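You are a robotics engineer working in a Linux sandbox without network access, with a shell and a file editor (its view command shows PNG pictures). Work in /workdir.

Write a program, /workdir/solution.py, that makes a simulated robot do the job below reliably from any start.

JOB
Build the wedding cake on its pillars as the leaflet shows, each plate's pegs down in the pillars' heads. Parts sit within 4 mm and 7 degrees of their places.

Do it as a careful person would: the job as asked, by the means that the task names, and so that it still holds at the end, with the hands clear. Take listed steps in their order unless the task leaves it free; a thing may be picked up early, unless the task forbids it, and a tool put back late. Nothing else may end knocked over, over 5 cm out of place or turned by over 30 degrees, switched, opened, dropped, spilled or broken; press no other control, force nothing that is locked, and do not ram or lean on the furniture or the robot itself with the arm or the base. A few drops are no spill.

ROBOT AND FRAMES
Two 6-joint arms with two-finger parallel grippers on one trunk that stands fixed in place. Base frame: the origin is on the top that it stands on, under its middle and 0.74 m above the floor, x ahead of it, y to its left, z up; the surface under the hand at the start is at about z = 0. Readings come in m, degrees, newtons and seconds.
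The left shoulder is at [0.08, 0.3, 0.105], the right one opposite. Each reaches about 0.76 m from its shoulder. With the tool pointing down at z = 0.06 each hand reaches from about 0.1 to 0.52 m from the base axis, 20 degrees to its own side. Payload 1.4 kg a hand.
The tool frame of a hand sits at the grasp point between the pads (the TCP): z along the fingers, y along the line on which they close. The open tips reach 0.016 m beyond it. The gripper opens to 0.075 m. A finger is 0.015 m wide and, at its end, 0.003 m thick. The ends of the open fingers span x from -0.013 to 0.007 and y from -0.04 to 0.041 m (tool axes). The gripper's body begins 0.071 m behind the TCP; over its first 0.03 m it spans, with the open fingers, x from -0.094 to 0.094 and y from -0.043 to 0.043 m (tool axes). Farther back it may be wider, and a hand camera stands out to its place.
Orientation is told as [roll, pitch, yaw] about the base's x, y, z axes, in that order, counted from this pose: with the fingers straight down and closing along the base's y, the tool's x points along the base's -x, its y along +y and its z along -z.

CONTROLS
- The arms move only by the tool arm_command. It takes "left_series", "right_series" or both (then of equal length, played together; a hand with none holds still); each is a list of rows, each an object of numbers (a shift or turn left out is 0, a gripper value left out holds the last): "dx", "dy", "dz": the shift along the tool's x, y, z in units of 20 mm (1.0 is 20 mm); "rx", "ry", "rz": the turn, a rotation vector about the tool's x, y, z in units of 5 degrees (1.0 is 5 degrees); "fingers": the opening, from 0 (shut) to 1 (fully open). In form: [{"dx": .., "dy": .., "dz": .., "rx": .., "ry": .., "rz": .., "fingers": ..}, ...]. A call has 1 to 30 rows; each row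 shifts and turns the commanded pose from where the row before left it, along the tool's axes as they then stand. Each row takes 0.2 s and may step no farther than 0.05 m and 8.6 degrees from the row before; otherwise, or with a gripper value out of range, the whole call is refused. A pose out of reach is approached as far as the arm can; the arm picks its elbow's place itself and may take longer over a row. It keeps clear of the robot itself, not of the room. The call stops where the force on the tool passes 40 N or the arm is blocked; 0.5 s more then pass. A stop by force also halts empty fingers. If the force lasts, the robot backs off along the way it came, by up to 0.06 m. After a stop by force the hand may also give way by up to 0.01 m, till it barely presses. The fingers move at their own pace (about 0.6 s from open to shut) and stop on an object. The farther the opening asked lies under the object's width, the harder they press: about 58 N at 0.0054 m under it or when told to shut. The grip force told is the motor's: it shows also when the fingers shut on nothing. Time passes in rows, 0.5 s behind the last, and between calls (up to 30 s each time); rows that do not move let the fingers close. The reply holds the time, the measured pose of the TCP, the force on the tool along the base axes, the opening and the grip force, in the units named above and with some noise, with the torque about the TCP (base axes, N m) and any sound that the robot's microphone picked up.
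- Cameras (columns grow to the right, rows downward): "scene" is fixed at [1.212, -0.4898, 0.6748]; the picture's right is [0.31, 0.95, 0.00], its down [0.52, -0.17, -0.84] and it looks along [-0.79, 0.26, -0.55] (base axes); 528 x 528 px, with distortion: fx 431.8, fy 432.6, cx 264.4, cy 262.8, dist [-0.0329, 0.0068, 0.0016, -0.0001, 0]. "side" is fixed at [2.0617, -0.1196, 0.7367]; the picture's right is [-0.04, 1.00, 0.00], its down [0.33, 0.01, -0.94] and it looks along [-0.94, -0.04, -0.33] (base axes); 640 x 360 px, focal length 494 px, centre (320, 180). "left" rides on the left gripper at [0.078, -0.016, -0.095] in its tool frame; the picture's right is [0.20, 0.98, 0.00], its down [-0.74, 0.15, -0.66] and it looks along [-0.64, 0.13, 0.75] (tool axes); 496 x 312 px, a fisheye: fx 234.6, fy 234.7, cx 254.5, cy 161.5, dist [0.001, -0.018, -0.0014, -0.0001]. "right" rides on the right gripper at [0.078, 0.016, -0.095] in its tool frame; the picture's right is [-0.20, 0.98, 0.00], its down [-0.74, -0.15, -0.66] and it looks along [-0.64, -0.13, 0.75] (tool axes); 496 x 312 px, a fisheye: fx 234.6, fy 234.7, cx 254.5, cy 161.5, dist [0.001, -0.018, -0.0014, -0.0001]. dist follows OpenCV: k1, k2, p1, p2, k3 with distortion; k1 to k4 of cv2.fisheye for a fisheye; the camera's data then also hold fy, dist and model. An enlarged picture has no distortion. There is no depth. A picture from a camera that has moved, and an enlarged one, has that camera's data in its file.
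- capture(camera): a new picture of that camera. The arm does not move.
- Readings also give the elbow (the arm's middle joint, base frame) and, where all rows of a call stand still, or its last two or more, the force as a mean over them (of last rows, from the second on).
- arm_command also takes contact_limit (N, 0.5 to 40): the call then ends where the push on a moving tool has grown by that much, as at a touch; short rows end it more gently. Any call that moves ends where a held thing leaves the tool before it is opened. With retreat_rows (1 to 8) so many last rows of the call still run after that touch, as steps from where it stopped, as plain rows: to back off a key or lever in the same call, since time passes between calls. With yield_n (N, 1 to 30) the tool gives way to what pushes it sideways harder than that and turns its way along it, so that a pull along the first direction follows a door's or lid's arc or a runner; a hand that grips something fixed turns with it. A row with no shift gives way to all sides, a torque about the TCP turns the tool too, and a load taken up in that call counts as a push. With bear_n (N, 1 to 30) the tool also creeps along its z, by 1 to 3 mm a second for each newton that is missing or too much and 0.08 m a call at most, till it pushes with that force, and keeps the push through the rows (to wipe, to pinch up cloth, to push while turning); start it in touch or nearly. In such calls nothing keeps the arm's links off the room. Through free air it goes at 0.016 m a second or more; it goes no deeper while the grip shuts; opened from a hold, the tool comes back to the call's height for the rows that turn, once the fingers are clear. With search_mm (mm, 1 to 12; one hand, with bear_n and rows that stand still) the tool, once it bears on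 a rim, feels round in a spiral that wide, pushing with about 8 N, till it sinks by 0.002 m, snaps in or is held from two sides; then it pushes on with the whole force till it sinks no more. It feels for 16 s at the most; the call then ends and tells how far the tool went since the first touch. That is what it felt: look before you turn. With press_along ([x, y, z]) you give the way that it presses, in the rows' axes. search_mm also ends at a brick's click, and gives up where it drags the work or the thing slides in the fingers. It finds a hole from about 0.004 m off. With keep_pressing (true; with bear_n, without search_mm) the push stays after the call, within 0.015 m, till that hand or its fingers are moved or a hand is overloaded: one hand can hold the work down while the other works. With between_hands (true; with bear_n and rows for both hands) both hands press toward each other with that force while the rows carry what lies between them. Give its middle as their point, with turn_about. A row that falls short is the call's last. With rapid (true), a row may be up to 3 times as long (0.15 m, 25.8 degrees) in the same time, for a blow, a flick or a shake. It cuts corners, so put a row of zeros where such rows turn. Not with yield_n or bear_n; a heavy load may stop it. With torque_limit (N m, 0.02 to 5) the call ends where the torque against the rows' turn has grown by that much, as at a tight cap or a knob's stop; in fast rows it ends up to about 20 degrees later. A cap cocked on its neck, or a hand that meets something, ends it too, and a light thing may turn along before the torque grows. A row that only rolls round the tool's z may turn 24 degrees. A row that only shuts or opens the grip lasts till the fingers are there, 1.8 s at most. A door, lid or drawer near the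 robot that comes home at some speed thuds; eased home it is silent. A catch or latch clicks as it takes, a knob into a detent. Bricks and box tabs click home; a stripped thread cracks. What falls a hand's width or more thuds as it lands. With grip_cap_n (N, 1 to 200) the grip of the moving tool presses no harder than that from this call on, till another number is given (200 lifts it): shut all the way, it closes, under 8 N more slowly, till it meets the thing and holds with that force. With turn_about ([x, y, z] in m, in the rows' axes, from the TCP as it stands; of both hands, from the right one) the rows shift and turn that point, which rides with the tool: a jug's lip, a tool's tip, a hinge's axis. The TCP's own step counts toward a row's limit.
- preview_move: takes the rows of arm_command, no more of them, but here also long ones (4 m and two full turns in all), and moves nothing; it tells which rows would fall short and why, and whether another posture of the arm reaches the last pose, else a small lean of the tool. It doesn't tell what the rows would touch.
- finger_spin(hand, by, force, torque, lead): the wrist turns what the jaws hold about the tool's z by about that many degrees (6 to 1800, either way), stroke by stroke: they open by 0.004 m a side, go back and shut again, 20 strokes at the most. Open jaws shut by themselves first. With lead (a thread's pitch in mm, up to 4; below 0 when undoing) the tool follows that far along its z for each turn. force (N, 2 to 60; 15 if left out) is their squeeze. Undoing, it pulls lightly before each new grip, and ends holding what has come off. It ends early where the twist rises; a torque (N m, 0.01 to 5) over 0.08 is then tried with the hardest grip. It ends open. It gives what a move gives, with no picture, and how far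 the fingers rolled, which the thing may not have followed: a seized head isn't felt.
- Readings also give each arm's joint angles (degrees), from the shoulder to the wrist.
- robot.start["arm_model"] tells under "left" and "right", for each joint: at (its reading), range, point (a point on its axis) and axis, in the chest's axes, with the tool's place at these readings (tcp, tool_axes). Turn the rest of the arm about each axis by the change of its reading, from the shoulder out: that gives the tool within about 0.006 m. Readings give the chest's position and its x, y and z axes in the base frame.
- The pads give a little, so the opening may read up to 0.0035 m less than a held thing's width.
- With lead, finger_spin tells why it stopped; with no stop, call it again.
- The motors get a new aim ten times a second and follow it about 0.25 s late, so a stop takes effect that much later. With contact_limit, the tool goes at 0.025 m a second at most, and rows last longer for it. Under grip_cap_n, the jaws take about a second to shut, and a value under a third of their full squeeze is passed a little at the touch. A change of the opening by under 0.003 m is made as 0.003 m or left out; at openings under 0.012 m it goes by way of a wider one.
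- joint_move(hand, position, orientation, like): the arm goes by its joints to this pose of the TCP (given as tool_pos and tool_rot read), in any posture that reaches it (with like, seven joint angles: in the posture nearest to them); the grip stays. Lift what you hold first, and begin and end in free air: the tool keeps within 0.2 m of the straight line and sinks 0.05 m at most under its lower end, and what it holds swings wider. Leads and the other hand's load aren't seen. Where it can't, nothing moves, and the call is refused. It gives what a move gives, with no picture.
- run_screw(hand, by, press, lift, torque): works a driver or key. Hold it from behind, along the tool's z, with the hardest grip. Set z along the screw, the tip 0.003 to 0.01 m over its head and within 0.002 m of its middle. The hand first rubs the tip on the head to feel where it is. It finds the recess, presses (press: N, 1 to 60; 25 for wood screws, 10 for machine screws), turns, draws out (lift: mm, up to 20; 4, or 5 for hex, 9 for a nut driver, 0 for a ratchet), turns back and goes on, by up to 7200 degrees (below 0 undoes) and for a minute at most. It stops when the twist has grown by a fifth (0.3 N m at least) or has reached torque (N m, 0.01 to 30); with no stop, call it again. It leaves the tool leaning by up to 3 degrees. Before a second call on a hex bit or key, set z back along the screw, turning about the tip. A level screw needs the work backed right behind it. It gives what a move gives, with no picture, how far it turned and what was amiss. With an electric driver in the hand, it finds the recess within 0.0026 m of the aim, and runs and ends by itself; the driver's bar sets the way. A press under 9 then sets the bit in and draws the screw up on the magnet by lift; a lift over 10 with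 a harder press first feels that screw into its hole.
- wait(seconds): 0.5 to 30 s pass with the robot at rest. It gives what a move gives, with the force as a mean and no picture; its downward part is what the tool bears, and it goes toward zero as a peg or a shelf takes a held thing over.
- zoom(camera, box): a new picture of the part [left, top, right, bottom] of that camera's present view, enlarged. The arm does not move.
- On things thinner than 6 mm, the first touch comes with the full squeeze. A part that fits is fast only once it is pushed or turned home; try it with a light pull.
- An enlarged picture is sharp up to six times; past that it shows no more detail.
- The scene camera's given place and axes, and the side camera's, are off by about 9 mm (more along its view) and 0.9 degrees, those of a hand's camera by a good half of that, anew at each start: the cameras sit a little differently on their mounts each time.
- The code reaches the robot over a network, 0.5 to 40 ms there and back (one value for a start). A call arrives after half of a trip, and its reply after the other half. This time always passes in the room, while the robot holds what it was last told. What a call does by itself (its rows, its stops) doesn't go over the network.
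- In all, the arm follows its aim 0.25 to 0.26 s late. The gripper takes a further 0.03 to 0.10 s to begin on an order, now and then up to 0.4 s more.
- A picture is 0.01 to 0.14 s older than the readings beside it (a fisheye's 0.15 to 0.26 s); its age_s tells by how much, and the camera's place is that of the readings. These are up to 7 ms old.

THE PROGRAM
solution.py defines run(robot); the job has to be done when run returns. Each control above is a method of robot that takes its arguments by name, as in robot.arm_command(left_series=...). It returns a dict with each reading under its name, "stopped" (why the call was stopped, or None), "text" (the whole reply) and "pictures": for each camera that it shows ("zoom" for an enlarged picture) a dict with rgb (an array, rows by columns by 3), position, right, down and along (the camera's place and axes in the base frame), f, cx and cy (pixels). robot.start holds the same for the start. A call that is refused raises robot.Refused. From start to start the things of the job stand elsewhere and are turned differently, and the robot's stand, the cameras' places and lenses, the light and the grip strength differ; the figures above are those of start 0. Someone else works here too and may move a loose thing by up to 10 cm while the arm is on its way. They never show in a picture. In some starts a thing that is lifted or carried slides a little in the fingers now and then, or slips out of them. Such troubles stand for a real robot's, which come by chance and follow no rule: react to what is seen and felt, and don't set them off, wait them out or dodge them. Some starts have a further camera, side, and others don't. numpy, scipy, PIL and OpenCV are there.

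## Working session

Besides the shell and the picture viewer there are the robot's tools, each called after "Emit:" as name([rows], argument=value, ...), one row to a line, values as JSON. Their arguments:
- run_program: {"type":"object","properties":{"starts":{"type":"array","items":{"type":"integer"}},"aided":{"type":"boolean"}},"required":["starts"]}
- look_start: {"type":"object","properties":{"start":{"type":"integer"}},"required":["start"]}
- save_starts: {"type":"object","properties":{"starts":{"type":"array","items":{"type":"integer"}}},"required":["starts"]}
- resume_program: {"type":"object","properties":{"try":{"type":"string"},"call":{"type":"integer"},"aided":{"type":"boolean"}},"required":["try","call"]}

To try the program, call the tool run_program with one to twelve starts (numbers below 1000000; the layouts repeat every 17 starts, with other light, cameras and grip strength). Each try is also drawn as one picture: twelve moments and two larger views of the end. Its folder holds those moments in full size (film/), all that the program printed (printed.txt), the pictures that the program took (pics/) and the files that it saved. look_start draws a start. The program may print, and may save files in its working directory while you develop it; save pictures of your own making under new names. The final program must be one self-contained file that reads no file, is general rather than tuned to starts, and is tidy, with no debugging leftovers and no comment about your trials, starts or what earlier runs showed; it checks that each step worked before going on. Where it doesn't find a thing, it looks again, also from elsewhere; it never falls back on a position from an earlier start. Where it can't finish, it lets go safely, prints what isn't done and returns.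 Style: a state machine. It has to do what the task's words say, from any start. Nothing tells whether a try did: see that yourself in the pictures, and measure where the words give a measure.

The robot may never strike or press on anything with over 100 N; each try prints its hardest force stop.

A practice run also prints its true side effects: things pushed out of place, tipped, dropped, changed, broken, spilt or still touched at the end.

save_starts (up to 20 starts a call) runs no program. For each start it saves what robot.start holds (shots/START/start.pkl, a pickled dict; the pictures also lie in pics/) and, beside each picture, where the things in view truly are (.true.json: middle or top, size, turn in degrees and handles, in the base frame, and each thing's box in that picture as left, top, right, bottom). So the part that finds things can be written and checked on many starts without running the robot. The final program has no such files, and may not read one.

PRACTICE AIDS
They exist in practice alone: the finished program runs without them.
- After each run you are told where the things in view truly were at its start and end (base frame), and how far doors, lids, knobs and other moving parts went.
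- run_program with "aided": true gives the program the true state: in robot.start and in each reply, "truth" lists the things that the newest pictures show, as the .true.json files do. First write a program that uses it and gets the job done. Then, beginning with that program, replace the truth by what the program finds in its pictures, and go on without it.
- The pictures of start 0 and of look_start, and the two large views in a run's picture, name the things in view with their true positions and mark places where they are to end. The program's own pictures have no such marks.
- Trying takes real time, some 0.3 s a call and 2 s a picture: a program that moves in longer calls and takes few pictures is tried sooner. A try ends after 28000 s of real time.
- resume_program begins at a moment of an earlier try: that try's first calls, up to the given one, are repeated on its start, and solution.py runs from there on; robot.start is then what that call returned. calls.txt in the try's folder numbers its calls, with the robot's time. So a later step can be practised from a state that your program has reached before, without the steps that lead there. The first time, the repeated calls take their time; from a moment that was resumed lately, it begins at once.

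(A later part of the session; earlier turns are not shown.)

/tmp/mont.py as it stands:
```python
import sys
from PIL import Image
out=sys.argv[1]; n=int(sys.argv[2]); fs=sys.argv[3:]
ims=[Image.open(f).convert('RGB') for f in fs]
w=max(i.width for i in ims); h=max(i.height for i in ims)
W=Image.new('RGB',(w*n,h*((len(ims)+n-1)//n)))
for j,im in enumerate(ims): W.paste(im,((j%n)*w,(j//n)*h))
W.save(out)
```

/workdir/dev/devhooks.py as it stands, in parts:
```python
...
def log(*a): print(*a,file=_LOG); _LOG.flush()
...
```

Emit:
run_program(starts=[17,18,19,20,21,22,23,24,25,26,27,28], aided=true)

```text
start 17: the program ran to its end; ended at 859 s after 750 calls; force stops 0; side effects: none; picture: runs/017_start17/film.png
truly, at the start (base frame, m): bottom cake tier middle [0.376, -0.157, 0.036], turned 133.0 degrees; middle cake tier middle [0.599, -0.284, 0.034], turned 138.0 degrees; top cake tier middle [0.46, -0.392, 0.031], turned 131.0 degrees; tall cake pillar middle [0.278, -0.017, 0.048], turned -48.0 degrees; tall cake pillar middle [0.238, 0.028, 0.048], turned -48.0 degrees; tall cake pillar middle [0.198, 0.073, 0.048], turned -48.0 degrees; short cake pillar middle [0.323, 0.023, 0.04], turned -48.0 degrees; short cake pillar middle [0.283, 0.068, 0.04], turned -48.0 degrees; short cake pillar middle [0.243, 0.113, 0.04], turned -48.0 degrees; rose posy middle [0.198, -0.094, 0.04], turned -41.0 degrees; heart topper middle [0.13, -0.035, 0.048], turned 139.0 degrees; pillar block middle [0.261, 0.048, 0.016], turned 132.0 degrees; leaflet middle [0.388, -0.636, 0.133], turned 147.0 degrees; trimmings block middle [0.164, -0.065, 0.016], turned 139.0 degrees
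truly, at the end (base frame, m): bottom cake tier middle [0.376, -0.157, 0.036], turned 133.0 degrees; middle cake tier middle [0.376, -0.157, 0.15], turned 133.0 degrees; top cake tier middle [0.375, -0.157, 0.242], turned -107.0 degrees; tall cake pillar middle [0.336, -0.194, 0.089], turned -77.0 degrees; tall cake pillar middle [0.429, -0.173, 0.089], turned -87.0 degrees; tall cake pillar middle [0.364, -0.104, 0.089], turned -80.0 degrees; short cake pillar middle [0.351, -0.18, 0.192], turned -78.0 degrees; short cake pillar middle [0.368, -0.124, 0.192], turned -78.0 degrees; short cake pillar middle [0.409, -0.167, 0.192], turned -87.0 degrees; rose posy middle [0.376, -0.158, 0.081], turned -77.0 degrees; heart topper middle [0.375, -0.157, 0.289], turned -47.0 degrees
The cake is built.

start 18: the program ran to its end; ended at 865 s after 748 calls; force stops 0; side effects: none; picture: runs/017_start18/film.png
truly, at the start (base frame, m): bottom cake tier middle [0.359, -0.142, 0.036], turned 130.0 degrees; middle cake tier middle [0.613, -0.281, 0.034], turned 140.0 degrees; top cake tier middle [0.444, -0.372, 0.031], turned 137.0 degrees; tall cake pillar middle [0.254, 0.025, 0.048], turned -47.0 degrees; tall cake pillar middle [0.212, 0.069, 0.048], turned -47.0 degrees; tall cake pillar middle [0.171, 0.112, 0.048], turned -47.0 degrees; short cake pillar middle [0.297, 0.066, 0.04], turned -47.0 degrees; short cake pillar middle [0.256, 0.11, 0.04], turned -47.0 degrees; short cake pillar middle [0.215, 0.153, 0.04], turned -47.0 degrees; rose posy middle [0.182, -0.044, 0.04], turned -37.0 degrees; heart topper middle [0.109, 0.01, 0.048], turned 143.0 degrees; pillar block middle [0.234, 0.089, 0.016], turned 133.0 degrees; leaflet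 middle [0.388, -0.64, 0.133], turned 122.0 degrees; trimmings block middle [0.146, -0.017, 0.016], turned 143.0 degrees
truly, at the end (base frame, m): bottom cake tier middle [0.359, -0.142, 0.036], turned 130.0 degrees; middle cake tier middle [0.361, -0.141, 0.15], turned 130.0 degrees; top cake tier middle [0.359, -0.14, 0.242], turned -110.0 degrees; tall cake pillar middle [0.35, -0.087, 0.089], turned -61.0 degrees; tall cake pillar middle [0.318, -0.177, 0.089], turned -90.0 degrees; tall cake pillar middle [0.412, -0.16, 0.089], turned -100.0 degrees; short cake pillar middle [0.334, -0.163, 0.192], turned -81.0 degrees; short cake pillar middle [0.392, -0.153, 0.192], turned -91.0 degrees; short cake pillar middle [0.355, -0.108, 0.192], turned -87.0 degrees; rose posy middle [0.359, -0.142, 0.081], turned -18.0 degrees; heart topper middle [0.359, -0.14, 0.289], turned 10.0 degrees; pillar block middle [0.234, 0.089, 0.016], turned 133.0 degrees
The cake is built.

start 19: the program ran to its end; ended at 1152 s after 944 calls; force stops 0; side effects: none; picture: runs/017_start19/film.png
truly, at the start (base frame, m): bottom cake tier middle [0.383, -0.16, 0.036], turned 138.0 degrees; middle cake tier middle [0.63, -0.297, 0.034], turned 134.0 degrees; top cake tier middle [0.473, -0.422, 0.031], turned 110.0 degrees; tall cake pillar middle [0.3, 0.046, 0.048], turned -29.0 degrees; tall cake pillar middle [0.247, 0.075, 0.048], turned -29.0 degrees; tall cake pillar middle [0.195, 0.105, 0.048], turned -29.0 degrees; short cake pillar middle [0.329, 0.099, 0.04], turned -29.0 degrees; short cake pillar middle [0.277, 0.128, 0.04], turned -29.0 degrees; short cake pillar middle [0.224, 0.157, 0.04], turned -29.0 degrees; rose posy middle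 [0.146, -0.155, 0.04], turned -46.0 degrees; heart topper middle [0.084, -0.09, 0.048], turned 134.0 degrees; pillar block middle [0.262, 0.102, 0.016], turned 151.0 degrees; leaflet middle [0.294, -0.558, 0.133], turned 144.0 degrees; trimmings block middle [0.115, -0.123, 0.016], turned 134.0 degrees
truly, at the end (base frame, m): bottom cake tier middle [0.383, -0.16, 0.036], turned 138.0 degrees; middle cake tier middle [0.382, -0.161, 0.15], turned 137.0 degrees; top cake tier middle [0.381, -0.16, 0.242], turned -103.0 degrees; tall cake pillar middle [0.346, -0.201, 0.089], turned -73.0 degrees; tall cake pillar middle [0.437, -0.171, 0.089], turned -83.0 degrees; tall cake pillar middle [0.366, -0.108, 0.089], turned -30.0 degrees; short cake pillar middle [0.359, -0.186, 0.192], turned -61.0 degrees; short cake pillar middle [0.371, -0.128, 0.192], turned -48.0 degrees; short cake pillar middle [0.415, -0.168, 0.192], turned -85.0 degrees; rose posy middle [0.382, -0.16, 0.081], turned -24.0 degrees; heart topper middle [0.381, -0.16, 0.289], turned -52.0 degrees; leaflet middle [0.294, -0.558, 0.133], turned 144.0 degrees; trimmings block middle [0.124, -0.119, 0.016], turned 132.0 degrees; pillar block middle [0.261, 0.103, 0.016], turned 146.0 degrees
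Trouble in PICK: the fingers did not close on the rose posy.
Trouble in PICK: no grip on the rose posy can be reached.
Trouble in PICK: no grip on the rose posy can be reached.
Trouble in PICK: the trimmings block has been moved.
Trouble in PICK: the fingers did not close on the heart topper.
Trouble in PICK: the fingers did not close on the heart topper.
Trouble in PICK: the fingers did not close on the heart topper.
Trouble in CHECK: the heart topper does not sit in its place.
Trouble in PICK: the left arm stopped: stopped in row 4 (left hand): the held thing left the tool; the commanded pose is now the measured one.
Not done: heart topper

start 20: the program ran to its end; ended at 894 s after 771 calls; force stops 0; side effects: none; picture: runs/017_start20/film.png
truly, at the start (base frame, m): bottom cake tier middle [0.351, -0.162, 0.036], turned 135.0 degrees; middle cake tier middle [0.604, -0.277, 0.034], turned 132.0 degrees; top cake tier middle [0.458, -0.389, 0.031], turned 130.0 degrees; tall cake pillar middle [0.264, 0.035, 0.048], turned -38.0 degrees; tall cake pillar middle [0.217, 0.072, 0.048], turned -38.0 degrees; tall cake pillar middle [0.169, 0.109, 0.048], turned -38.0 degrees; short cake pillar middle [0.301, 0.083, 0.04], turned -38.0 degrees; short cake pillar middle [0.253, 0.12, 0.04], turned -38.0 degrees; short cake pillar middle [0.206, 0.156, 0.04], turned -38.0 degrees; rose posy middle [0.144, -0.016, 0.04], turned -65.0 degrees; heart topper middle [0.105, 0.066, 0.048], turned 115.0 degrees; pillar block middle [0.235, 0.096, 0.016], turned 142.0 degrees; leaflet middle [0.398, -0.591, 0.133], turned 134.0 degrees; trimmings block middle [0.124, 0.025, 0.016], turned 115.0 degrees
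truly, at the end (base frame, m): bottom cake tier middle [0.351, -0.162, 0.036], turned 135.0 degrees; middle cake tier middle [0.351, -0.162, 0.15], turned 134.0 degrees; top cake tier middle [0.349, -0.162, 0.242], turned -105.0 degrees; tall cake pillar middle [0.405, -0.176, 0.089], turned -86.0 degrees; tall cake pillar middle [0.337, -0.109, 0.089], turned -34.0 degrees; tall cake pillar middle [0.312, -0.201, 0.089], turned -86.0 degrees; short cake pillar middle [0.383, -0.171, 0.192], turned -78.0 degrees; short cake pillar middle [0.326, -0.185, 0.192], turned -94.0 degrees; short cake pillar middle [0.342, -0.129, 0.192], turned -74.0 degrees; rose posy middle [0.351, -0.162, 0.081], turned -111.0 degrees; heart topper middle [0.349, -0.162, 0.289], turned 14.0 degrees; leaflet middle [0.398, -0.591, 0.133], turned 134.0 degrees
Trouble in SEAT: a pose is out of the right arm's reach.
The cake is built.

start 21: the program ran to its end; ended at 923 s after 799 calls; force stops 0; side effects: none; picture: runs/017_start21/film.png
truly, at the start (base frame, m): bottom cake tier middle [0.404, -0.15, 0.036], turned 146.0 degrees; middle cake tier middle [0.646, -0.333, 0.034], turned 135.0 degrees; top cake tier middle [0.476, -0.414, 0.031], turned 136.0 degrees; tall cake pillar middle [0.258, 0.009, 0.048], turned -53.0 degrees; tall cake pillar middle [0.222, 0.057, 0.048], turned -53.0 degrees; tall cake pillar middle [0.185, 0.105, 0.048], turned -53.0 degrees; short cake pillar middle [0.306, 0.046, 0.04], turned -53.0 degrees; short cake pillar middle [0.269, 0.093, 0.04], turned -53.0 degrees; short cake pillar middle [0.233, 0.141, 0.04], turned -53.0 degrees; rose posy middle [0.193, -0.081, 0.04], turned -29.0 degrees; heart topper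 middle [0.114, -0.037, 0.048], turned 151.0 degrees; leaflet middle [0.292, -0.536, 0.133], turned 121.0 degrees; pillar block middle [0.245, 0.075, 0.016], turned 127.0 degrees; trimmings block middle [0.154, -0.059, 0.016], turned 151.0 degrees
truly, at the end (base frame, m): bottom cake tier middle [0.404, -0.15, 0.036], turned 146.0 degrees; middle cake tier middle [0.405, -0.149, 0.15], turned 146.0 degrees; top cake tier middle [0.404, -0.15, 0.242], turned -93.0 degrees; tall cake pillar middle [0.374, -0.196, 0.089], turned -95.0 degrees; tall cake pillar middle [0.459, -0.154, 0.089], turned -96.0 degrees; tall cake pillar middle [0.38, -0.1, 0.089], turned -65.0 degrees; short cake pillar middle [0.39, -0.119, 0.192], turned -84.0 degrees; short cake pillar middle [0.439, -0.152, 0.192], turned -96.0 degrees; short cake pillar middle [0.386, -0.177, 0.192], turned -94.0 degrees; rose posy middle [0.404, -0.15, 0.081], turned -13.0 degrees; heart topper middle [0.405, -0.15, 0.289], turned -34.0 degrees; leaflet middle [0.292, -0.536, 0.133], turned 121.0 degrees
The cake is built.

start 22: the program ran to its end; ended at 868 s after 757 calls; force stops 0; side effects: cake top is still touched; picture: runs/017_start22/film.png
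truly, at the start (base frame, m): bottom cake tier middle [0.368, -0.205, 0.036], turned 132.0 degrees; middle cake tier middle [0.655, -0.324, 0.034], turned 142.0 degrees; top cake tier middle [0.482, -0.439, 0.031], turned 127.0 degrees; tall cake pillar middle [0.261, 0.009, 0.048], turned -48.0 degrees; tall cake pillar middle [0.221, 0.053, 0.048], turned -48.0 degrees; tall cake pillar middle [0.18, 0.097, 0.048], turned -48.0 degrees; short cake pillar middle [0.305, 0.049, 0.04], turned -48.0 degrees; short cake pillar middle [0.265, 0.093, 0.04], turned -48.0 degrees; short cake pillar middle [0.225, 0.138, 0.04], turned -48.0 degrees; rose posy middle [0.165, -0.115, 0.04], turned -71.0 degrees; heart topper middle [0.136, -0.03, 0.048], turned 109.0 degrees; leaflet middle [0.284, -0.515, 0.133], turned 139.0 degrees; pillar block middle [0.243, 0.073, 0.016], turned 132.0 degrees; trimmings block middle [0.15, -0.073, 0.016], turned 109.0 degrees
truly, at the end (base frame, m): bottom cake tier middle [0.368, -0.205, 0.036], turned 132.0 degrees; middle cake tier middle [0.367, -0.204, 0.15], turned -107.0 degrees; top cake tier middle [0.369, -0.203, 0.257], turned -167.0 degrees; tall cake pillar middle [0.327, -0.241, 0.089], turned -98.0 degrees; tall cake pillar middle [0.356, -0.151, 0.089], turned -48.0 degrees; tall cake pillar middle [0.42, -0.221, 0.089], turned -101.0 degrees; short cake pillar middle [0.359, -0.171, 0.192], turned -89.0 degrees; short cake pillar middle [0.343, -0.227, 0.192], turned -98.0 degrees; short cake pillar middle [0.4, -0.213, 0.192], turned -101.0 degrees; rose posy middle [0.367, -0.204, 0.081], turned -108.0 degrees; heart topper middle [0.136, -0.03, 0.048], turned 109.0 degrees; trimmings block middle [0.15,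 -0.073, 0.016], turned 109.0 degrees; pillar block middle [0.243, 0.073, 0.016], turned 132.0 degrees; leaflet middle [0.284, -0.515, 0.133], turned 139.0 degrees
Trouble in HAND_OVER: the top tier is not where it was.
Trouble in HAND_OVER: the top tier is not where it was.
Trouble in SEAT: the top tier is not to be seen in the fingers.
Trouble in SEAT: the top tier is not to be seen in the fingers.
Trouble in SEAT: the top tier is not to be seen in the fingers.
Trouble in SEAT: the top tier is not to be seen in the fingers.
Trouble in SEAT: the top tier is not to be seen in the fingers.
Trouble in SEAT: the top tier is not to be seen in the fingers.
Not done: top tier, heart topper

start 23: the program ran to its end; ended at 907 s after 781 calls; force stops 0; side effects: none; picture: runs/017_start23/film.png
truly, at the start (base frame, m): bottom cake tier middle [0.38, -0.164, 0.036], turned 130.0 degrees; middle cake tier middle [0.647, -0.323, 0.034], turned 125.0 degrees; top cake tier middle [0.466, -0.398, 0.031], turned 140.0 degrees; tall cake pillar middle [0.254, 0.032, 0.048], turned -59.0 degrees; tall cake pillar middle [0.223, 0.084, 0.048], turned -59.0 degrees; tall cake pillar middle [0.192, 0.136, 0.048], turned -59.0 degrees; short cake pillar middle [0.305, 0.063, 0.04], turned -59.0 degrees; short cake pillar middle [0.275, 0.115, 0.04], turned -59.0 degrees; short cake pillar middle [0.244, 0.166, 0.04], turned -59.0 degrees; rose posy middle [0.146, -0.111, 0.04], turned -57.0 degrees; heart topper middle [0.097, -0.036, 0.048], turned 123.0 degrees; pillar block middle [0.249, 0.099, 0.016], turned 121.0 degrees; leaflet middle [0.367, -0.613, 0.133], turned 131.0 degrees; trimmings block middle [0.121, -0.073, 0.016], turned 123.0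 degrees
truly, at the end (base frame, m): bottom cake tier middle [0.38, -0.164, 0.036], turned 130.0 degrees; middle cake tier middle [0.381, -0.163, 0.15], turned 130.0 degrees; top cake tier middle [0.379, -0.162, 0.242], turned 10.0 degrees; tall cake pillar middle [0.37, -0.11, 0.089], turned -79.0 degrees; tall cake pillar middle [0.432, -0.182, 0.089], turned -109.0 degrees; tall cake pillar middle [0.338, -0.199, 0.089], turned -110.0 degrees; short cake pillar middle [0.413, -0.174, 0.192], turned -92.0 degrees; short cake pillar middle [0.355, -0.184, 0.192], turned -91.0 degrees; short cake pillar middle [0.375, -0.129, 0.192], turned -86.0 degrees; rose posy middle [0.38, -0.164, 0.081], turned -29.0 degrees; heart topper middle [0.38, -0.162, 0.289], turned 6.0 degrees
Trouble in NUDGE: the top tier has been moved.
The cake is built.

start 24: the program ran to its end; ended at 929 s after 810 calls; force stops 0; side effects: none; picture: runs/017_start24/film.png
truly, at the start (base frame, m): bottom cake tier middle [0.355, -0.19, 0.036], turned 142.0 degrees; middle cake tier middle [0.624, -0.309, 0.034], turned 138.0 degrees; top cake tier middle [0.487, -0.421, 0.031], turned 142.0 degrees; tall cake pillar middle [0.284, 0.044, 0.048], turned -29.0 degrees; tall cake pillar middle [0.232, 0.073, 0.048], turned -29.0 degrees; tall cake pillar middle [0.179, 0.102, 0.048], turned -29.0 degrees; short cake pillar middle [0.313, 0.097, 0.04], turned -29.0 degrees; short cake pillar middle [0.261, 0.126, 0.04], turned -29.0 degrees; short cake pillar middle [0.208, 0.155, 0.04], turned -29.0 degrees; rose posy middle [0.195, -0.057, 0.04], turned -18.0 degrees; heart topper middle [0.11, -0.029, 0.048], turned 162.0 degrees; pillar block middle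 [0.246, 0.099, 0.016], turned 151.0 degrees; leaflet middle [0.252, -0.543, 0.133], turned 133.0 degrees; trimmings block middle [0.153, -0.043, 0.016], turned 162.0 degrees
truly, at the end (base frame, m): bottom cake tier middle [0.355, -0.19, 0.036], turned 142.0 degrees; middle cake tier middle [0.354, -0.19, 0.15], turned 143.0 degrees; top cake tier middle [0.356, -0.189, 0.242], turned -97.0 degrees; tall cake pillar middle [0.334, -0.139, 0.089], turned -47.0 degrees; tall cake pillar middle [0.409, -0.197, 0.089], turned -78.0 degrees; tall cake pillar middle [0.321, -0.234, 0.089], turned -79.0 degrees; short cake pillar middle [0.341, -0.159, 0.192], turned -70.0 degrees; short cake pillar middle [0.389, -0.194, 0.192], turned -76.0 degrees; short cake pillar middle [0.335, -0.217, 0.192], turned -88.0 degrees; rose posy middle [0.355, -0.19, 0.081], turned -58.0 degrees; heart topper middle [0.357, -0.19, 0.289], turned -42.0 degrees; leaflet middle [0.253, -0.546, 0.133], turned 133.0 degrees
Trouble in HAND_OVER: a pose is out of the left arm's reach.
The cake is built.

start 25: the program ran to its end; ended at 864 s after 745 calls; force stops 0; side effects: none; picture: runs/017_start25/film.png
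truly, at the start (base frame, m): bottom cake tier middle [0.378, -0.184, 0.036], turned 133.0 degrees; middle cake tier middle [0.66, -0.328, 0.034], turned 143.0 degrees; top cake tier middle [0.452, -0.443, 0.031], turned 146.0 degrees; tall cake pillar middle [0.315, 0.025, 0.048], turned -35.0 degrees; tall cake pillar middle [0.266, 0.06, 0.048], turned -35.0 degrees; tall cake pillar middle [0.217, 0.094, 0.048], turned -35.0 degrees; short cake pillar middle [0.35, 0.074, 0.04], turned -35.0 degrees; short cake pillar middle [0.301, 0.109, 0.04], turned -35.0 degrees; short cake pillar middle [0.252, 0.143, 0.04], turned -35.0 degrees; rose posy middle [0.162, -0.153, 0.04], turned -27.0 degrees; heart topper middle [0.082, -0.112, 0.048], turned 153.0 degrees; pillar block middle [0.283, 0.084, 0.016], turned 145.0 degrees; trimmings block middle [0.122, -0.133, 0.016], turned 153.0 degrees; leaflet middle [0.315, -0.64, 0.133], turned 139.0 degrees
truly, at the end (base frame, m): bottom cake tier middle [0.378, -0.184, 0.036], turned 133.0 degrees; middle cake tier middle [0.377, -0.186, 0.15], turned 133.0 degrees; top cake tier middle [0.377, -0.185, 0.242], turned -107.0 degrees; tall cake pillar middle [0.43, -0.201, 0.089], turned -78.0 degrees; tall cake pillar middle [0.366, -0.131, 0.089], turned -37.0 degrees; tall cake pillar middle [0.337, -0.222, 0.089], turned -88.0 degrees; short cake pillar middle [0.41, -0.196, 0.192], turned -78.0 degrees; short cake pillar middle [0.37, -0.153, 0.192], turned -67.0 degrees; short cake pillar middle [0.352, -0.209, 0.192], turned -88.0 degrees; rose posy middle [0.378, -0.185, 0.081], turned -16.0 degrees; heart topper middle [0.377, -0.185, 0.289], turned -47.0 degrees
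The cake is built.

start 26: the program ran to its end; ended at 916 s after 777 calls; force stops 0; side effects: none; picture: runs/017_start26/film.png
truly, at the start (base frame, m): bottom cake tier middle [0.412, -0.123, 0.036], turned 131.0 degrees; middle cake tier middle [0.602, -0.278, 0.034], turned 139.0 degrees; top cake tier middle [0.446, -0.407, 0.031], turned 114.0 degrees; tall cake pillar middle [0.258, 0.038, 0.048], turned -58.0 degrees; tall cake pillar middle [0.226, 0.088, 0.048], turned -58.0 degrees; tall cake pillar middle [0.194, 0.139, 0.048], turned -58.0 degrees; short cake pillar middle [0.308, 0.07, 0.04], turned -58.0 degrees; short cake pillar middle [0.276, 0.12, 0.04], turned -58.0 degrees; short cake pillar middle [0.244, 0.171, 0.04], turned -58.0 degrees; rose posy middle [0.222, -0.193, 0.04], turned -49.0 degrees; heart topper middle [0.162, -0.125, 0.048], turned 131.0 degrees; pillar block middle [0.251, 0.104, 0.016], turned 122.0 degrees; trimmings block middle [0.192, -0.159, 0.016], turned 131.0 degrees; leaflet middle [0.336, -0.629, 0.133], turned 121.0 degrees
truly, at the end (base frame, m): bottom cake tier middle [0.412, -0.123, 0.036], turned 131.0 degrees; middle cake tier middle [0.412, -0.123, 0.15], turned 131.0 degrees; top cake tier middle [0.414, -0.122, 0.242], turned -109.0 degrees; tall cake pillar middle [0.402, -0.07, 0.089], turned -88.0 degrees; tall cake pillar middle [0.465, -0.14, 0.089], turned -93.0 degrees; tall cake pillar middle [0.371, -0.159, 0.089], turned -109.0 degrees; short cake pillar middle [0.445, -0.134, 0.192], turned -90.0 degrees; short cake pillar middle [0.387, -0.145, 0.192], turned -91.0 degrees; short cake pillar middle [0.406, -0.09, 0.192], turned -99.0 degrees;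 rose posy middle [0.413, -0.123, 0.081], turned -18.0 degrees; heart topper middle [0.414, -0.122, 0.289], turned 11.0 degrees; trimmings block middle [0.192, -0.159, 0.016], turned 131.0 degrees; pillar block middle [0.251, 0.104, 0.016], turned 122.0 degrees
The cake is built.

start 27: the program ran to its end; ended at 832 s after 708 calls; force stops 0; side effects: none; picture: runs/017_start27/film.png
truly, at the start (base frame, m): bottom cake tier middle [0.379, -0.162, 0.036], turned 133.0 degrees; middle cake tier middle [0.635, -0.338, 0.034], turned 138.0 degrees; top cake tier middle [0.467, -0.43, 0.031], turned 136.0 degrees; tall cake pillar middle [0.248, 0.036, 0.048], turned -62.0 degrees; tall cake pillar middle [0.22, 0.089, 0.048], turned -62.0 degrees; tall cake pillar middle [0.192, 0.142, 0.048], turned -62.0 degrees; short cake pillar middle [0.301, 0.064, 0.04], turned -62.0 degrees; short cake pillar middle [0.273, 0.117, 0.04], turned -62.0 degrees; short cake pillar middle [0.245, 0.17, 0.04], turned -62.0 degrees; rose posy middle [0.193, -0.078, 0.04], turned -60.0 degrees; heart topper middle [0.148, 0.0, 0.048], turned 120.0 degrees; pillar block middle [0.246, 0.103, 0.016], turned 118.0 degrees; leaflet middle [0.39, -0.628, 0.133], turned 133.0 degrees; trimmings block middle [0.171, -0.039, 0.016], turned 120.0 degrees
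truly, at the end (base frame, m): bottom cake tier middle [0.379, -0.162, 0.036], turned 133.0 degrees; middle cake tier middle [0.379, -0.162, 0.15], turned 132.0 degrees; top cake tier middle [0.378, -0.16, 0.242], turned -107.0 degrees; tall cake pillar middle [0.432, -0.178, 0.089], turned -107.0 degrees; tall cake pillar middle [0.338, -0.2, 0.089], turned -107.0 degrees; tall cake pillar middle [0.367, -0.109, 0.089], turned -77.0 degrees; short cake pillar middle [0.411, -0.171, 0.192], turned -97.0 degrees; short cake pillar middle [0.372, -0.128, 0.192], turned -98.0 degrees; short cake pillar middle [0.353, -0.184, 0.192], turned -106.0 degrees; rose posy middle [0.378, -0.162, 0.081], turned -97.0 degrees; heart topper middle [0.378, -0.161, 0.289], turned -47.0 degrees; pillar block middle [0.246, 0.103, 0.016], turned 118.0 degrees
The cake is built.

start 28: the program ran to its end; ended at 764 s after 645 calls; force stops 0; side effects: none; picture: runs/017_start28/film.png
truly, at the start (base frame, m): bottom cake tier middle [0.406, -0.145, 0.036], turned 133.0 degrees; middle cake tier middle [0.609, -0.298, 0.034], turned 136.0 degrees; top cake tier middle [0.505, -0.431, 0.031], turned 131.0 degrees; tall cake pillar middle [0.27, 0.036, 0.048], turned -47.0 degrees; tall cake pillar middle [0.229, 0.08, 0.048], turned -47.0 degrees; tall cake pillar middle [0.187, 0.124, 0.048], turned -47.0 degrees; short cake pillar middle [0.313, 0.077, 0.04], turned -47.0 degrees; short cake pillar middle [0.272, 0.121, 0.04], turned -47.0 degrees; short cake pillar middle [0.231, 0.165, 0.04], turned -47.0 degrees; rose posy middle [0.166, -0.062, 0.04], turned -71.0 degrees; heart topper middle [0.136, 0.023, 0.048], turned 109.0 degrees;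 pillar block middle [0.25, 0.101, 0.016], turned 133.0 degrees; leaflet middle [0.305, -0.57, 0.133], turned 148.0 degrees; trimmings block middle [0.151, -0.019, 0.016], turned 109.0 degrees
truly, at the end (base frame, m): bottom cake tier middle [0.406, -0.145, 0.036], turned 133.0 degrees; middle cake tier middle [0.406, -0.144, 0.15], turned 132.0 degrees; top cake tier middle [0.405, -0.144, 0.242], turned -108.0 degrees; tall cake pillar middle [0.394, -0.092, 0.089], turned -69.0 degrees; tall cake pillar middle [0.458, -0.162, 0.089], turned -88.0 degrees; tall cake pillar middle [0.366, -0.182, 0.089], turned -97.0 degrees; short cake pillar middle [0.381, -0.166, 0.192], turned -78.0 degrees; short cake pillar middle [0.438, -0.155, 0.192], turned -91.0 degrees; short cake pillar middle [0.399, -0.111, 0.192], turned -97.0 degrees; rose posy middle [0.406, -0.145, 0.081], turned -117.0 degrees; heart topper middle [0.183, 0.042, 0.02], turned 118.0 degrees; trimmings block middle [0.151, -0.019, 0.016], turned 109.0 degrees; pillar block middle [0.25, 0.101, 0.016], turned 133.0 degrees
Trouble in SEAT: the right arm stopped: stopped in row 8 (right hand): the held thing left the tool; the commanded pose is now the measured one.
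Not done: heart topper
```

```bash
cd /workdir/runs; cat > /tmp/lg.sh <<'E'
#!/bin/bash
# lg.sh dir pattern before after
grep -v -E "^(left|right|chest|time|stops|stopped|right joints|left joints)" /workdir/runs/$1/log.txt | grep -v "^ *play" | grep -B${3:-6} -A${4:-1} -E "$2" | cut -c1-${5:-210}
E
chmod +x /tmp/lg.sh; /tmp/lg.sh 017_start19 "TROUBLE|truth moved" 4 0 | head -120
```

```text
== pick 0 t 132.4 cpu 47
    route left 1 [-34. -26. 135.  19. 102.   7.]
   034_pick_trimmings_block_left s=0.64 n=66 [269.7 123.3 -13.3] yaw 151.2 lean 0.21 d [  5.6  -2.4 -13.3] [-0.07  0.19  0.13] TRUE [155. 246.   6.] yaw 134.0 tilt 0 
   035_pick_trimmings_block_left s=0.85 n=55 [265.9 125.  -15.9] yaw 151.4 lean 0.19 d [-3.8  1.7 -2.6] [ 0.02 -0.02  0.18] TRUE [151. 248.   3.] yaw 134.0 tilt 0 
!! TROUBLE pick the fingers did not close on the rose posy
--
   not unmoved pillar block
   039_survey_pillar_block_scene s=0.69 n=1024 [257.9 101.1   0.5] yaw 147.4 lean 0.09 d [-0.6  1.2  0.5] [ 0.03  0.08 -3.95] TRUE [-3. -2. 19.] yaw 146.0 tilt 0 
== choose 0 t 165.8 cpu 52
== pick 0 t 165.8 cpu 52
!! TROUBLE pick no grip on the rose posy can be reached
== recover 0 t 165.8 cpu 53
== survey 0 t 170.6 cpu 53
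== choose 0 t 170.6 cpu 54
== pick 0 t 170.6 cpu 54
!! TROUBLE pick no grip on the rose posy can be reached
--
   047_pick_trimmings_block_scene s=0.60 n=288 [ 102.  -124.1   -5.4] yaw 133.7 lean 0.67 d [-184.2 -236.7   -5.4] [  0.02  -0.67 -13.35] TRUE [-13.  -1.  14.] yaw 134.0 tilt 0 
   048_pick_trimmings_block_scene s=0.32 n=277 [ 36.5 -71.8  -5.8] yaw -28.5 lean 2.41 d [-249.6 -184.4   -5.8] [   2.83   -2.38 -175.45] TRUE [-80.  52.  13.] yaw 134.0 tilt 0 
   049_pick_trimmings_block_scene s=0.27 n=286 [ 74.8 -82.5   8.7] yaw -13.1 lean 2.95 d [-211.4 -195.1    8.7] [   2.38    3.44 -160.06] TRUE [-41.  39.  28.] yaw 134.0 tilt 0 
   050_pick_trimmings_block_scene s=0.85 n=85 [252.3 132.3  -6.9] yaw 146.7 lean 1.75 d [-33.9  19.7  -6.9] [-0.05  1.74 -0.27] TRUE [138. 255.  12.] yaw 134.0 tilt 0 
!! TROUBLE pick the trimmings block has been moved
--
== nudge 4 t 452.3 cpu 145
    route right 1 [-17.   9.  99.  53.  90.  -2.]
   102_nudge_top_tier_right s=0.97 n=235 [ 474.4 -421.7    0.5] yaw 110.5 lean 0.23 d [-1.3  0.8  0.5] [-0.11  0.2  -0.03] TRUE [2. 0. 1.] yaw 110.0 tilt 0 
   103_nudge_top_tier_right s=0.96 n=191 [ 474.3 -421.6    0.7] yaw 110.4 lean 0.19 d [-0.2  0.1  0.2] [ 0.07 -0.02 -0.02] TRUE [1. 0. 1.] yaw 110.0 tilt 0 
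   ## truth moved top cake tier (array([ 0.473, -0.422,  0.031]), 110.0) -> [ 0.527 -0.438  0.031] 111.0 tilt 0 t 489.7
   ## truth moved top cake tier (array([ 0.527, -0.438,  0.031]), 111.0) -> [ 0.575 -0.451  0.031] 111.0 tilt 0 t 492.4
--
== pinch 4 t 501.3 cpu 149
    route right 1 [-18.  14. 121. -14.  72.  78.]
   105_pinch_middle_tier_right s=0.89 n=371 [ 629.7 -294.5    2.8] yaw 134.3 lean 0.12 d [-2.   0.9  2.8] [0.07 0.1  0.16] TRUE [-0.  2.  2.] yaw 134.0 tilt 0 
   106_pinch_middle_tier_right s=0.91 n=336 [ 629.2 -293.7    2.2] yaw 134.3 lean 0.16 d [-0.4  0.9 -0.5] [-0.    0.05  0.06] TRUE [-1.  3.  2.] yaw 134.0 tilt 0 
   ## truth moved top cake tier (array([ 0.577, -0.45 ,  0.031]), 111.0) -> [ 0.581 -0.452  0.031] 111.0 tilt 0 t 528.7
   ## truth moved middle cake tier (array([ 0.631, -0.296,  0.034]), 134.0) -> [ 0.641 -0.294  0.043] 136.0 tilt 13 t 530.8
--
== pinch 8 t 783.0 cpu 186
    route right 1 [ -0.  11. 125. -15. 108. -80.]
   148_pinch_top_tier_right s=0.96 n=260 [ 581.7 -451.     0.9] yaw 111.5 lean 0.12 d [ 2.  -1.3  0.9] [-0.12 -0.03 -0.33] TRUE [1. 1. 1.] yaw 111.0 tilt 0 
   149_pinch_top_tier_right s=0.93 n=220 [ 580.4 -453.4    1. ] yaw 111.2 lean 0.09 d [-1.2 -2.4  0.1] [ 0.05  0.08 -0.36] TRUE [-1. -1.  1.] yaw 111.0 tilt 0 
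   ## truth moved top cake tier (array([ 0.583, -0.454,  0.031]), 111.0) -> [ 0.597 -0.459  0.04 ] 105.0 tilt 22 t 812.9
--
== pick 9 t 893.1 cpu 201
    route right 2 [ 56. -36. 137.  54.  44. -57.]
   160_pick_trimmings_block_right s=0.64 n=226 [ 104.1 -108.1  -11.9] yaw 133.9 lean 0.15 d [ -7.3  18.6 -12.5] [-0.04 -0.67 -0.15] TRUE [-11.  15.   7.] yaw 134.0 tilt 0 
   161_pick_trimmings_block_right s=0.65 n=232 [ 103.4 -109.1   -6.6] yaw 134.2 lean 0.05 d [-0.8 -1.   5.3] [0.18 0.02 0.25] TRUE [-12.  14.  12.] yaw 134.0 tilt 0 
   ## truth moved heart topper (array([ 0.084, -0.09 ,  0.047]), 134.0) -> [ 0.088 -0.093  0.048] 126.0 tilt 1 t 919.2
   ## truth moved trimmings block (array([ 0.115, -0.123,  0.016]), 134.0) -> [ 0.12  -0.123  0.016] 135.0 tilt 0 t 919.2
!! TROUBLE pick the fingers did not close on the heart topper
--
== pick 9 t 931.2 cpu 206
    route right 2 [ 67. -42. 143.  39.  55. -35.]
   165_pick_trimmings_block_right s=0.54 n=257 [112.2 -86.5 -24.9] yaw 135.3 lean 0.75 d [  8.9  22.6 -18.3] [-0.68  0.41  1.17] TRUE [-11.  38.  -6.] yaw 135.0 tilt 0 
   166_pick_trimmings_block_right s=0.55 n=233 [104.5 -95.5  -8.2] yaw 135.4 lean 1.07 d [-7.8 -9.  16.7] [-0.1   0.39  0.1 ] TRUE [-18.  29.  11.] yaw 135.0 tilt 0 
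!! TROUBLE pick the fingers did not close on the heart topper
== recover 9 t 958.0 cpu 212
   ## truth moved heart topper (array([ 0.091, -0.091,  0.048]), 113.0) -> [ 0.095 -0.088  0.047] 111.0 tilt 0 t 959.5
--
== pick 9 t 969.9 cpu 213
    route right 2 [ 67. -37. 142.  36.  54. -35.]
   170_pick_trimmings_block_right s=0.56 n=228 [111.5 -95.6 -17. ] yaw 133.0 lean 3.00 d [ 7.  -0.1 -8.7] [-1.38  1.35 -2.45] TRUE [-12.  28.   2.] yaw 133.0 tilt 0 
   171_pick_trimmings_block_right s=0.49 n=255 [117.2 -90.8 -13.2] yaw 132.9 lean 3.10 d [5.6 4.8 3.7] [-0.    0.12 -0.11] TRUE [-6. 33.  6.] yaw 133.0 tilt 0 
!! TROUBLE pick the fingers did not close on the heart topper
== recover 9 t 998.1 cpu 218
   ## truth moved heart topper (array([ 0.095, -0.085,  0.047]), 105.0) -> [ 0.098 -0.083  0.049] 120.0 tilt 10 t 999.5
   ## truth moved heart topper (array([ 0.098, -0.083,  0.049]), 121.0) -> [ 0.094 -0.085  0.048] 121.0 tilt 0 t 1001.5
--
   178_seat_top_tier_right s=0.90 n=236 [ 381.5 -158.5  210.7] yaw 138.1 lean 0.35 d [-2.1  3.3 -1. ] [-0.33 -0.43 -0.36] TRUE [-1.  1. -0.] yaw -102.0 tilt 0 
   179_seat_heart_topper_right s=0.72 n=138 [ 376.5 -162.3  321.9] yaw 11.1 lean 2.62 d [-8.7  0.1  0.9] [-1.67 -3.04 -7.36] TRUE [-1.  1. -1.] yaw 11.0 tilt 4 inhand [12.9  0.9 13.6]
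   180_seat_top_tier_right s=0.87 n=241 [ 382.1 -159.7  211.4] yaw 138.0 lean 0.41 d [ 0.6 -1.2  0.7] [-0.08  0.05 -0.12] TRUE [-1. -1.  0.] yaw -102.0 tilt 0 
   181_seat_heart_topper_right s=0.77 n=142 [ 382.5 -158.5  299.9] yaw 18.3 lean 0.47 d [-0.1 -0.  -0.8] [-0.41 -0.63  0.49] TRUE [-1. -0. -1.] yaw 18.0 tilt 1 inhand [13.5  0.9 14.1]
   ## truth moved heart topper (array([ 0.38 , -0.162,  0.293]), 18.0) -> [ 0.381 -0.161  0.289] 18.0 tilt 0 t 1062.3
--
   187_seat_top_tier_right s=0.87 n=237 [ 380.1 -159.9  210.7] yaw 138.3 lean 0.29 d [1.3 1.4 0.2] [ 0.34 -0.18  0.17] TRUE [-1.  0. -0.] yaw -102.0 tilt 0 
   188_seat_heart_topper_right s=0.62 n=125 [ 380.3 -161.9  320.1] yaw -36.5 lean 1.54 d [ 0.3 -1.2  0.3] [-0.61  1.04  5.24] TRUE [ 1.  0. -0.] yaw -42.0 tilt 1 inhand [12.6  0.6 14.7]
   189_seat_top_tier_right s=0.90 n=161 [ 379.7 -159.5  210.5] yaw 138.5 lean 0.39 d [-0.4  0.4 -0.3] [0.11 0.04 0.12] TRUE [-1.  0. -1.] yaw -102.0 tilt 0 
   190_seat_heart_topper_right s=0.63 n=127 [ 380.2 -160.   299.5] yaw -41.9 lean 0.39 d [-0.1 -0.1 -0.5] [ 0.07 -0.06 -0.12] TRUE [ 0.  0. -1.] yaw -48.0 tilt 1 inhand [13.   0.5 14.8]
   ## truth moved heart topper (array([ 0.378, -0.162,  0.292]), -48.0) -> [ 0.382 -0.16   0.289] -48.0 tilt 0 t 1108.9
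== check 9 t 1110.6 cpu 232
   191_check_top_tier_right s=0.64 n=302 [ 380.4 -160.7  210.5] yaw 137.8 lean 0.38 d [ 0.7 -1.2  0. ] [-0.07  0.04 -0.7 ] TRUE [-0. -1. -1.] yaw -102.0 tilt 0 
   192_check_heart_topper_right s=0.84 n=128 [ 381.8 -160.9  272.1] yaw -47.3 lean 0.03 d [ 1.  -0.1 -0.4] [-0.22 -0.34 -5.04] TRUE [-0. -1. -0.] yaw -48.0 tilt 0 
!! TROUBLE check the heart topper does not sit in its place
--
== pick 9 t 1120.5 cpu 236
    route left 1 [-53.  24.  46.  37.  99.   1.]
   196_pick_top_tier_left s=0.60 n=302 [ 381.  -161.2  210. ] yaw 138.1 lean 0.35 d [ 0.6 -0.6 -0.5] [ 0.18 -0.34  0.31] TRUE [-0. -1. -1.] yaw -102.0 tilt 0 
   197_pick_top_tier_left s=0.61 n=302 [ 379.9 -161.8  210.1] yaw 138.0 lean 0.55 d [-1.1 -0.6  0.1] [ 0.19  0.07 -0.11] TRUE [-1. -2. -1.] yaw -102.0 tilt 0 
!! TROUBLE pick the left arm stopped: stopped in row 4 (left hand): the held thing left the tool; the commanded pose is now the measured one
```

```bash
cd /workdir/runs/017_start19 && /tmp/lg.sh 017_start19 "== calibrate" 22 0 | head -24; ls | sed -n 1,16p | tr '\n' ' '; python3 /tmp/mont.py /tmp/a.png 4 160_* 161_* 165_* 166_* 170_* 171_* 047_* 197_*
```

```text
== begin 0 t 0.0 cpu 1
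    route right 1 [  0. -20.  70.  65.  90.   0.]
    route left 1 [  0. -20.  70.  65.  90.   0.]
   001_begin_bottom_tier_scene s=0.86 n=527 [ 380.9 -161.9    7.1] yaw 18.1 lean 0.14  TRUE [-2. -2.  7.] yaw 138.0 tilt 0 
   002_begin_middle_tier_scene s=0.97 n=405 [ 631.5 -296.7    8.1] yaw 14.1 lean 0.12  TRUE [1. 0. 8.] yaw 134.0 tilt 0 
   003_begin_top_tier_scene s=0.97 n=269 [ 475.5 -423.7    8.3] yaw -9.5 lean 0.12  TRUE [ 2. -2.  8.] yaw 110.0 tilt 0 
   004_begin_leaflet_scene s=1.00 n=156 [ 300.9 -558.8    3.4] yaw 144.4 lean 0.11  TRUE [18. 15.  3.] yaw 144.0 tilt 0 
== survey 0 t 7.7 cpu 5
   005_survey_pillar_block_scene s=0.86 n=1058 [259.5  99.5   0.7] yaw 151.4 lean 0.12  TRUE [-2. -2. 20.] yaw 151.0 tilt 0 
   006_survey_trimmings_block_scene s=0.59 n=288 [ 102.1 -124.1   -5.3] yaw 133.7 lean 0.66   
   007_survey_trimmings_block_scene s=0.32 n=277 [ 34.6 -70.   -6.2] yaw -28.4 lean 2.23   
   008_survey_trimmings_block_scene s=0.38 n=307 [  -5.4 -102.7  -37.6] yaw -50.3 lean 5.49   
   009_survey_trimmings_block_scene s=0.73 n=115 [251.  131.7  -8.8] yaw 151.1 lean 2.78   
== calibrate 0 t 7.7 cpu 28
    route right 1 [29. -8. 97. 59. 76. 20.]
   010_calibrate_bottom_tier_right s=0.81 n=470 [ 388.6 -156.1    1.5] yaw 138.4 lean 0.78 d [7.6 4.6 1.5] [ 0.41 -0.66  0.33] TRUE [5. 4. 2.] yaw 138.0 tilt 0 
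    fingers 011_calibrate_fingers 0.94 [ 3.5 -4.1 -3.4  0.9 -1.2 -1.3]
    route right 1 [ 53.  -8. 106.  46. 135.  85.]
   012_calibrate_bottom_tier_right s=0.84 n=378 [ 380.4 -164.7    0.7] yaw 137.7 lean 0.50 d [-0.6 -4.   0.7] [-0.39  0.31 -0.39] TRUE [-2. -4.  1.] yaw 138.0 tilt 0 
    fingers 013_calibrate_fingers 0.72 [ 3.7 -3.6 -4.8  1.1 -1.8 -1.5]
    route right 1 [ 30. -27. 131.  26. 119. 103.]
   014_calibrate_bottom_tier_right s=0.74 n=386 [ 382.2 -163.5    2.2] yaw 138.4 lean 0.19 d [ 1.2 -2.8  2.2] [-0.15  0.13  0.26] TRUE [-1. -3.  2.] yaw 138.0 tilt 0 
    fingers 015_calibrate_fingers 0.67 [  4.4 -10.1  -2.8   2.2  -2.3  -1.6]
    route right 1 [  9. -30. 125.  32.  70. -95.]
001_begin_bottom_tier_scene.jpg 002_begin_middle_tier_scene.jpg 003_begin_top_tier_scene.jpg 004_begin_leaflet_scene.jpg 005_survey_pillar_block_scene.jpg 006_survey_trimmings_block_scene.jpg 007_survey_trimmings_block_scene.jpg 008_survey_trimmings_block_scene.jpg 009_survey_trimmings_block_scene.jpg 010_calibrate_bottom_tier_right.jpg 011_calibrate_fingers.jpg 012_calibrate_bottom_tier_right.jpg 013_calibrate_fingers.jpg 014_calibrate_bottom_tier_right.jpg 015_calibrate_fingers.jpg 016_calibrate_bottom_tier_right.jpg 
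```

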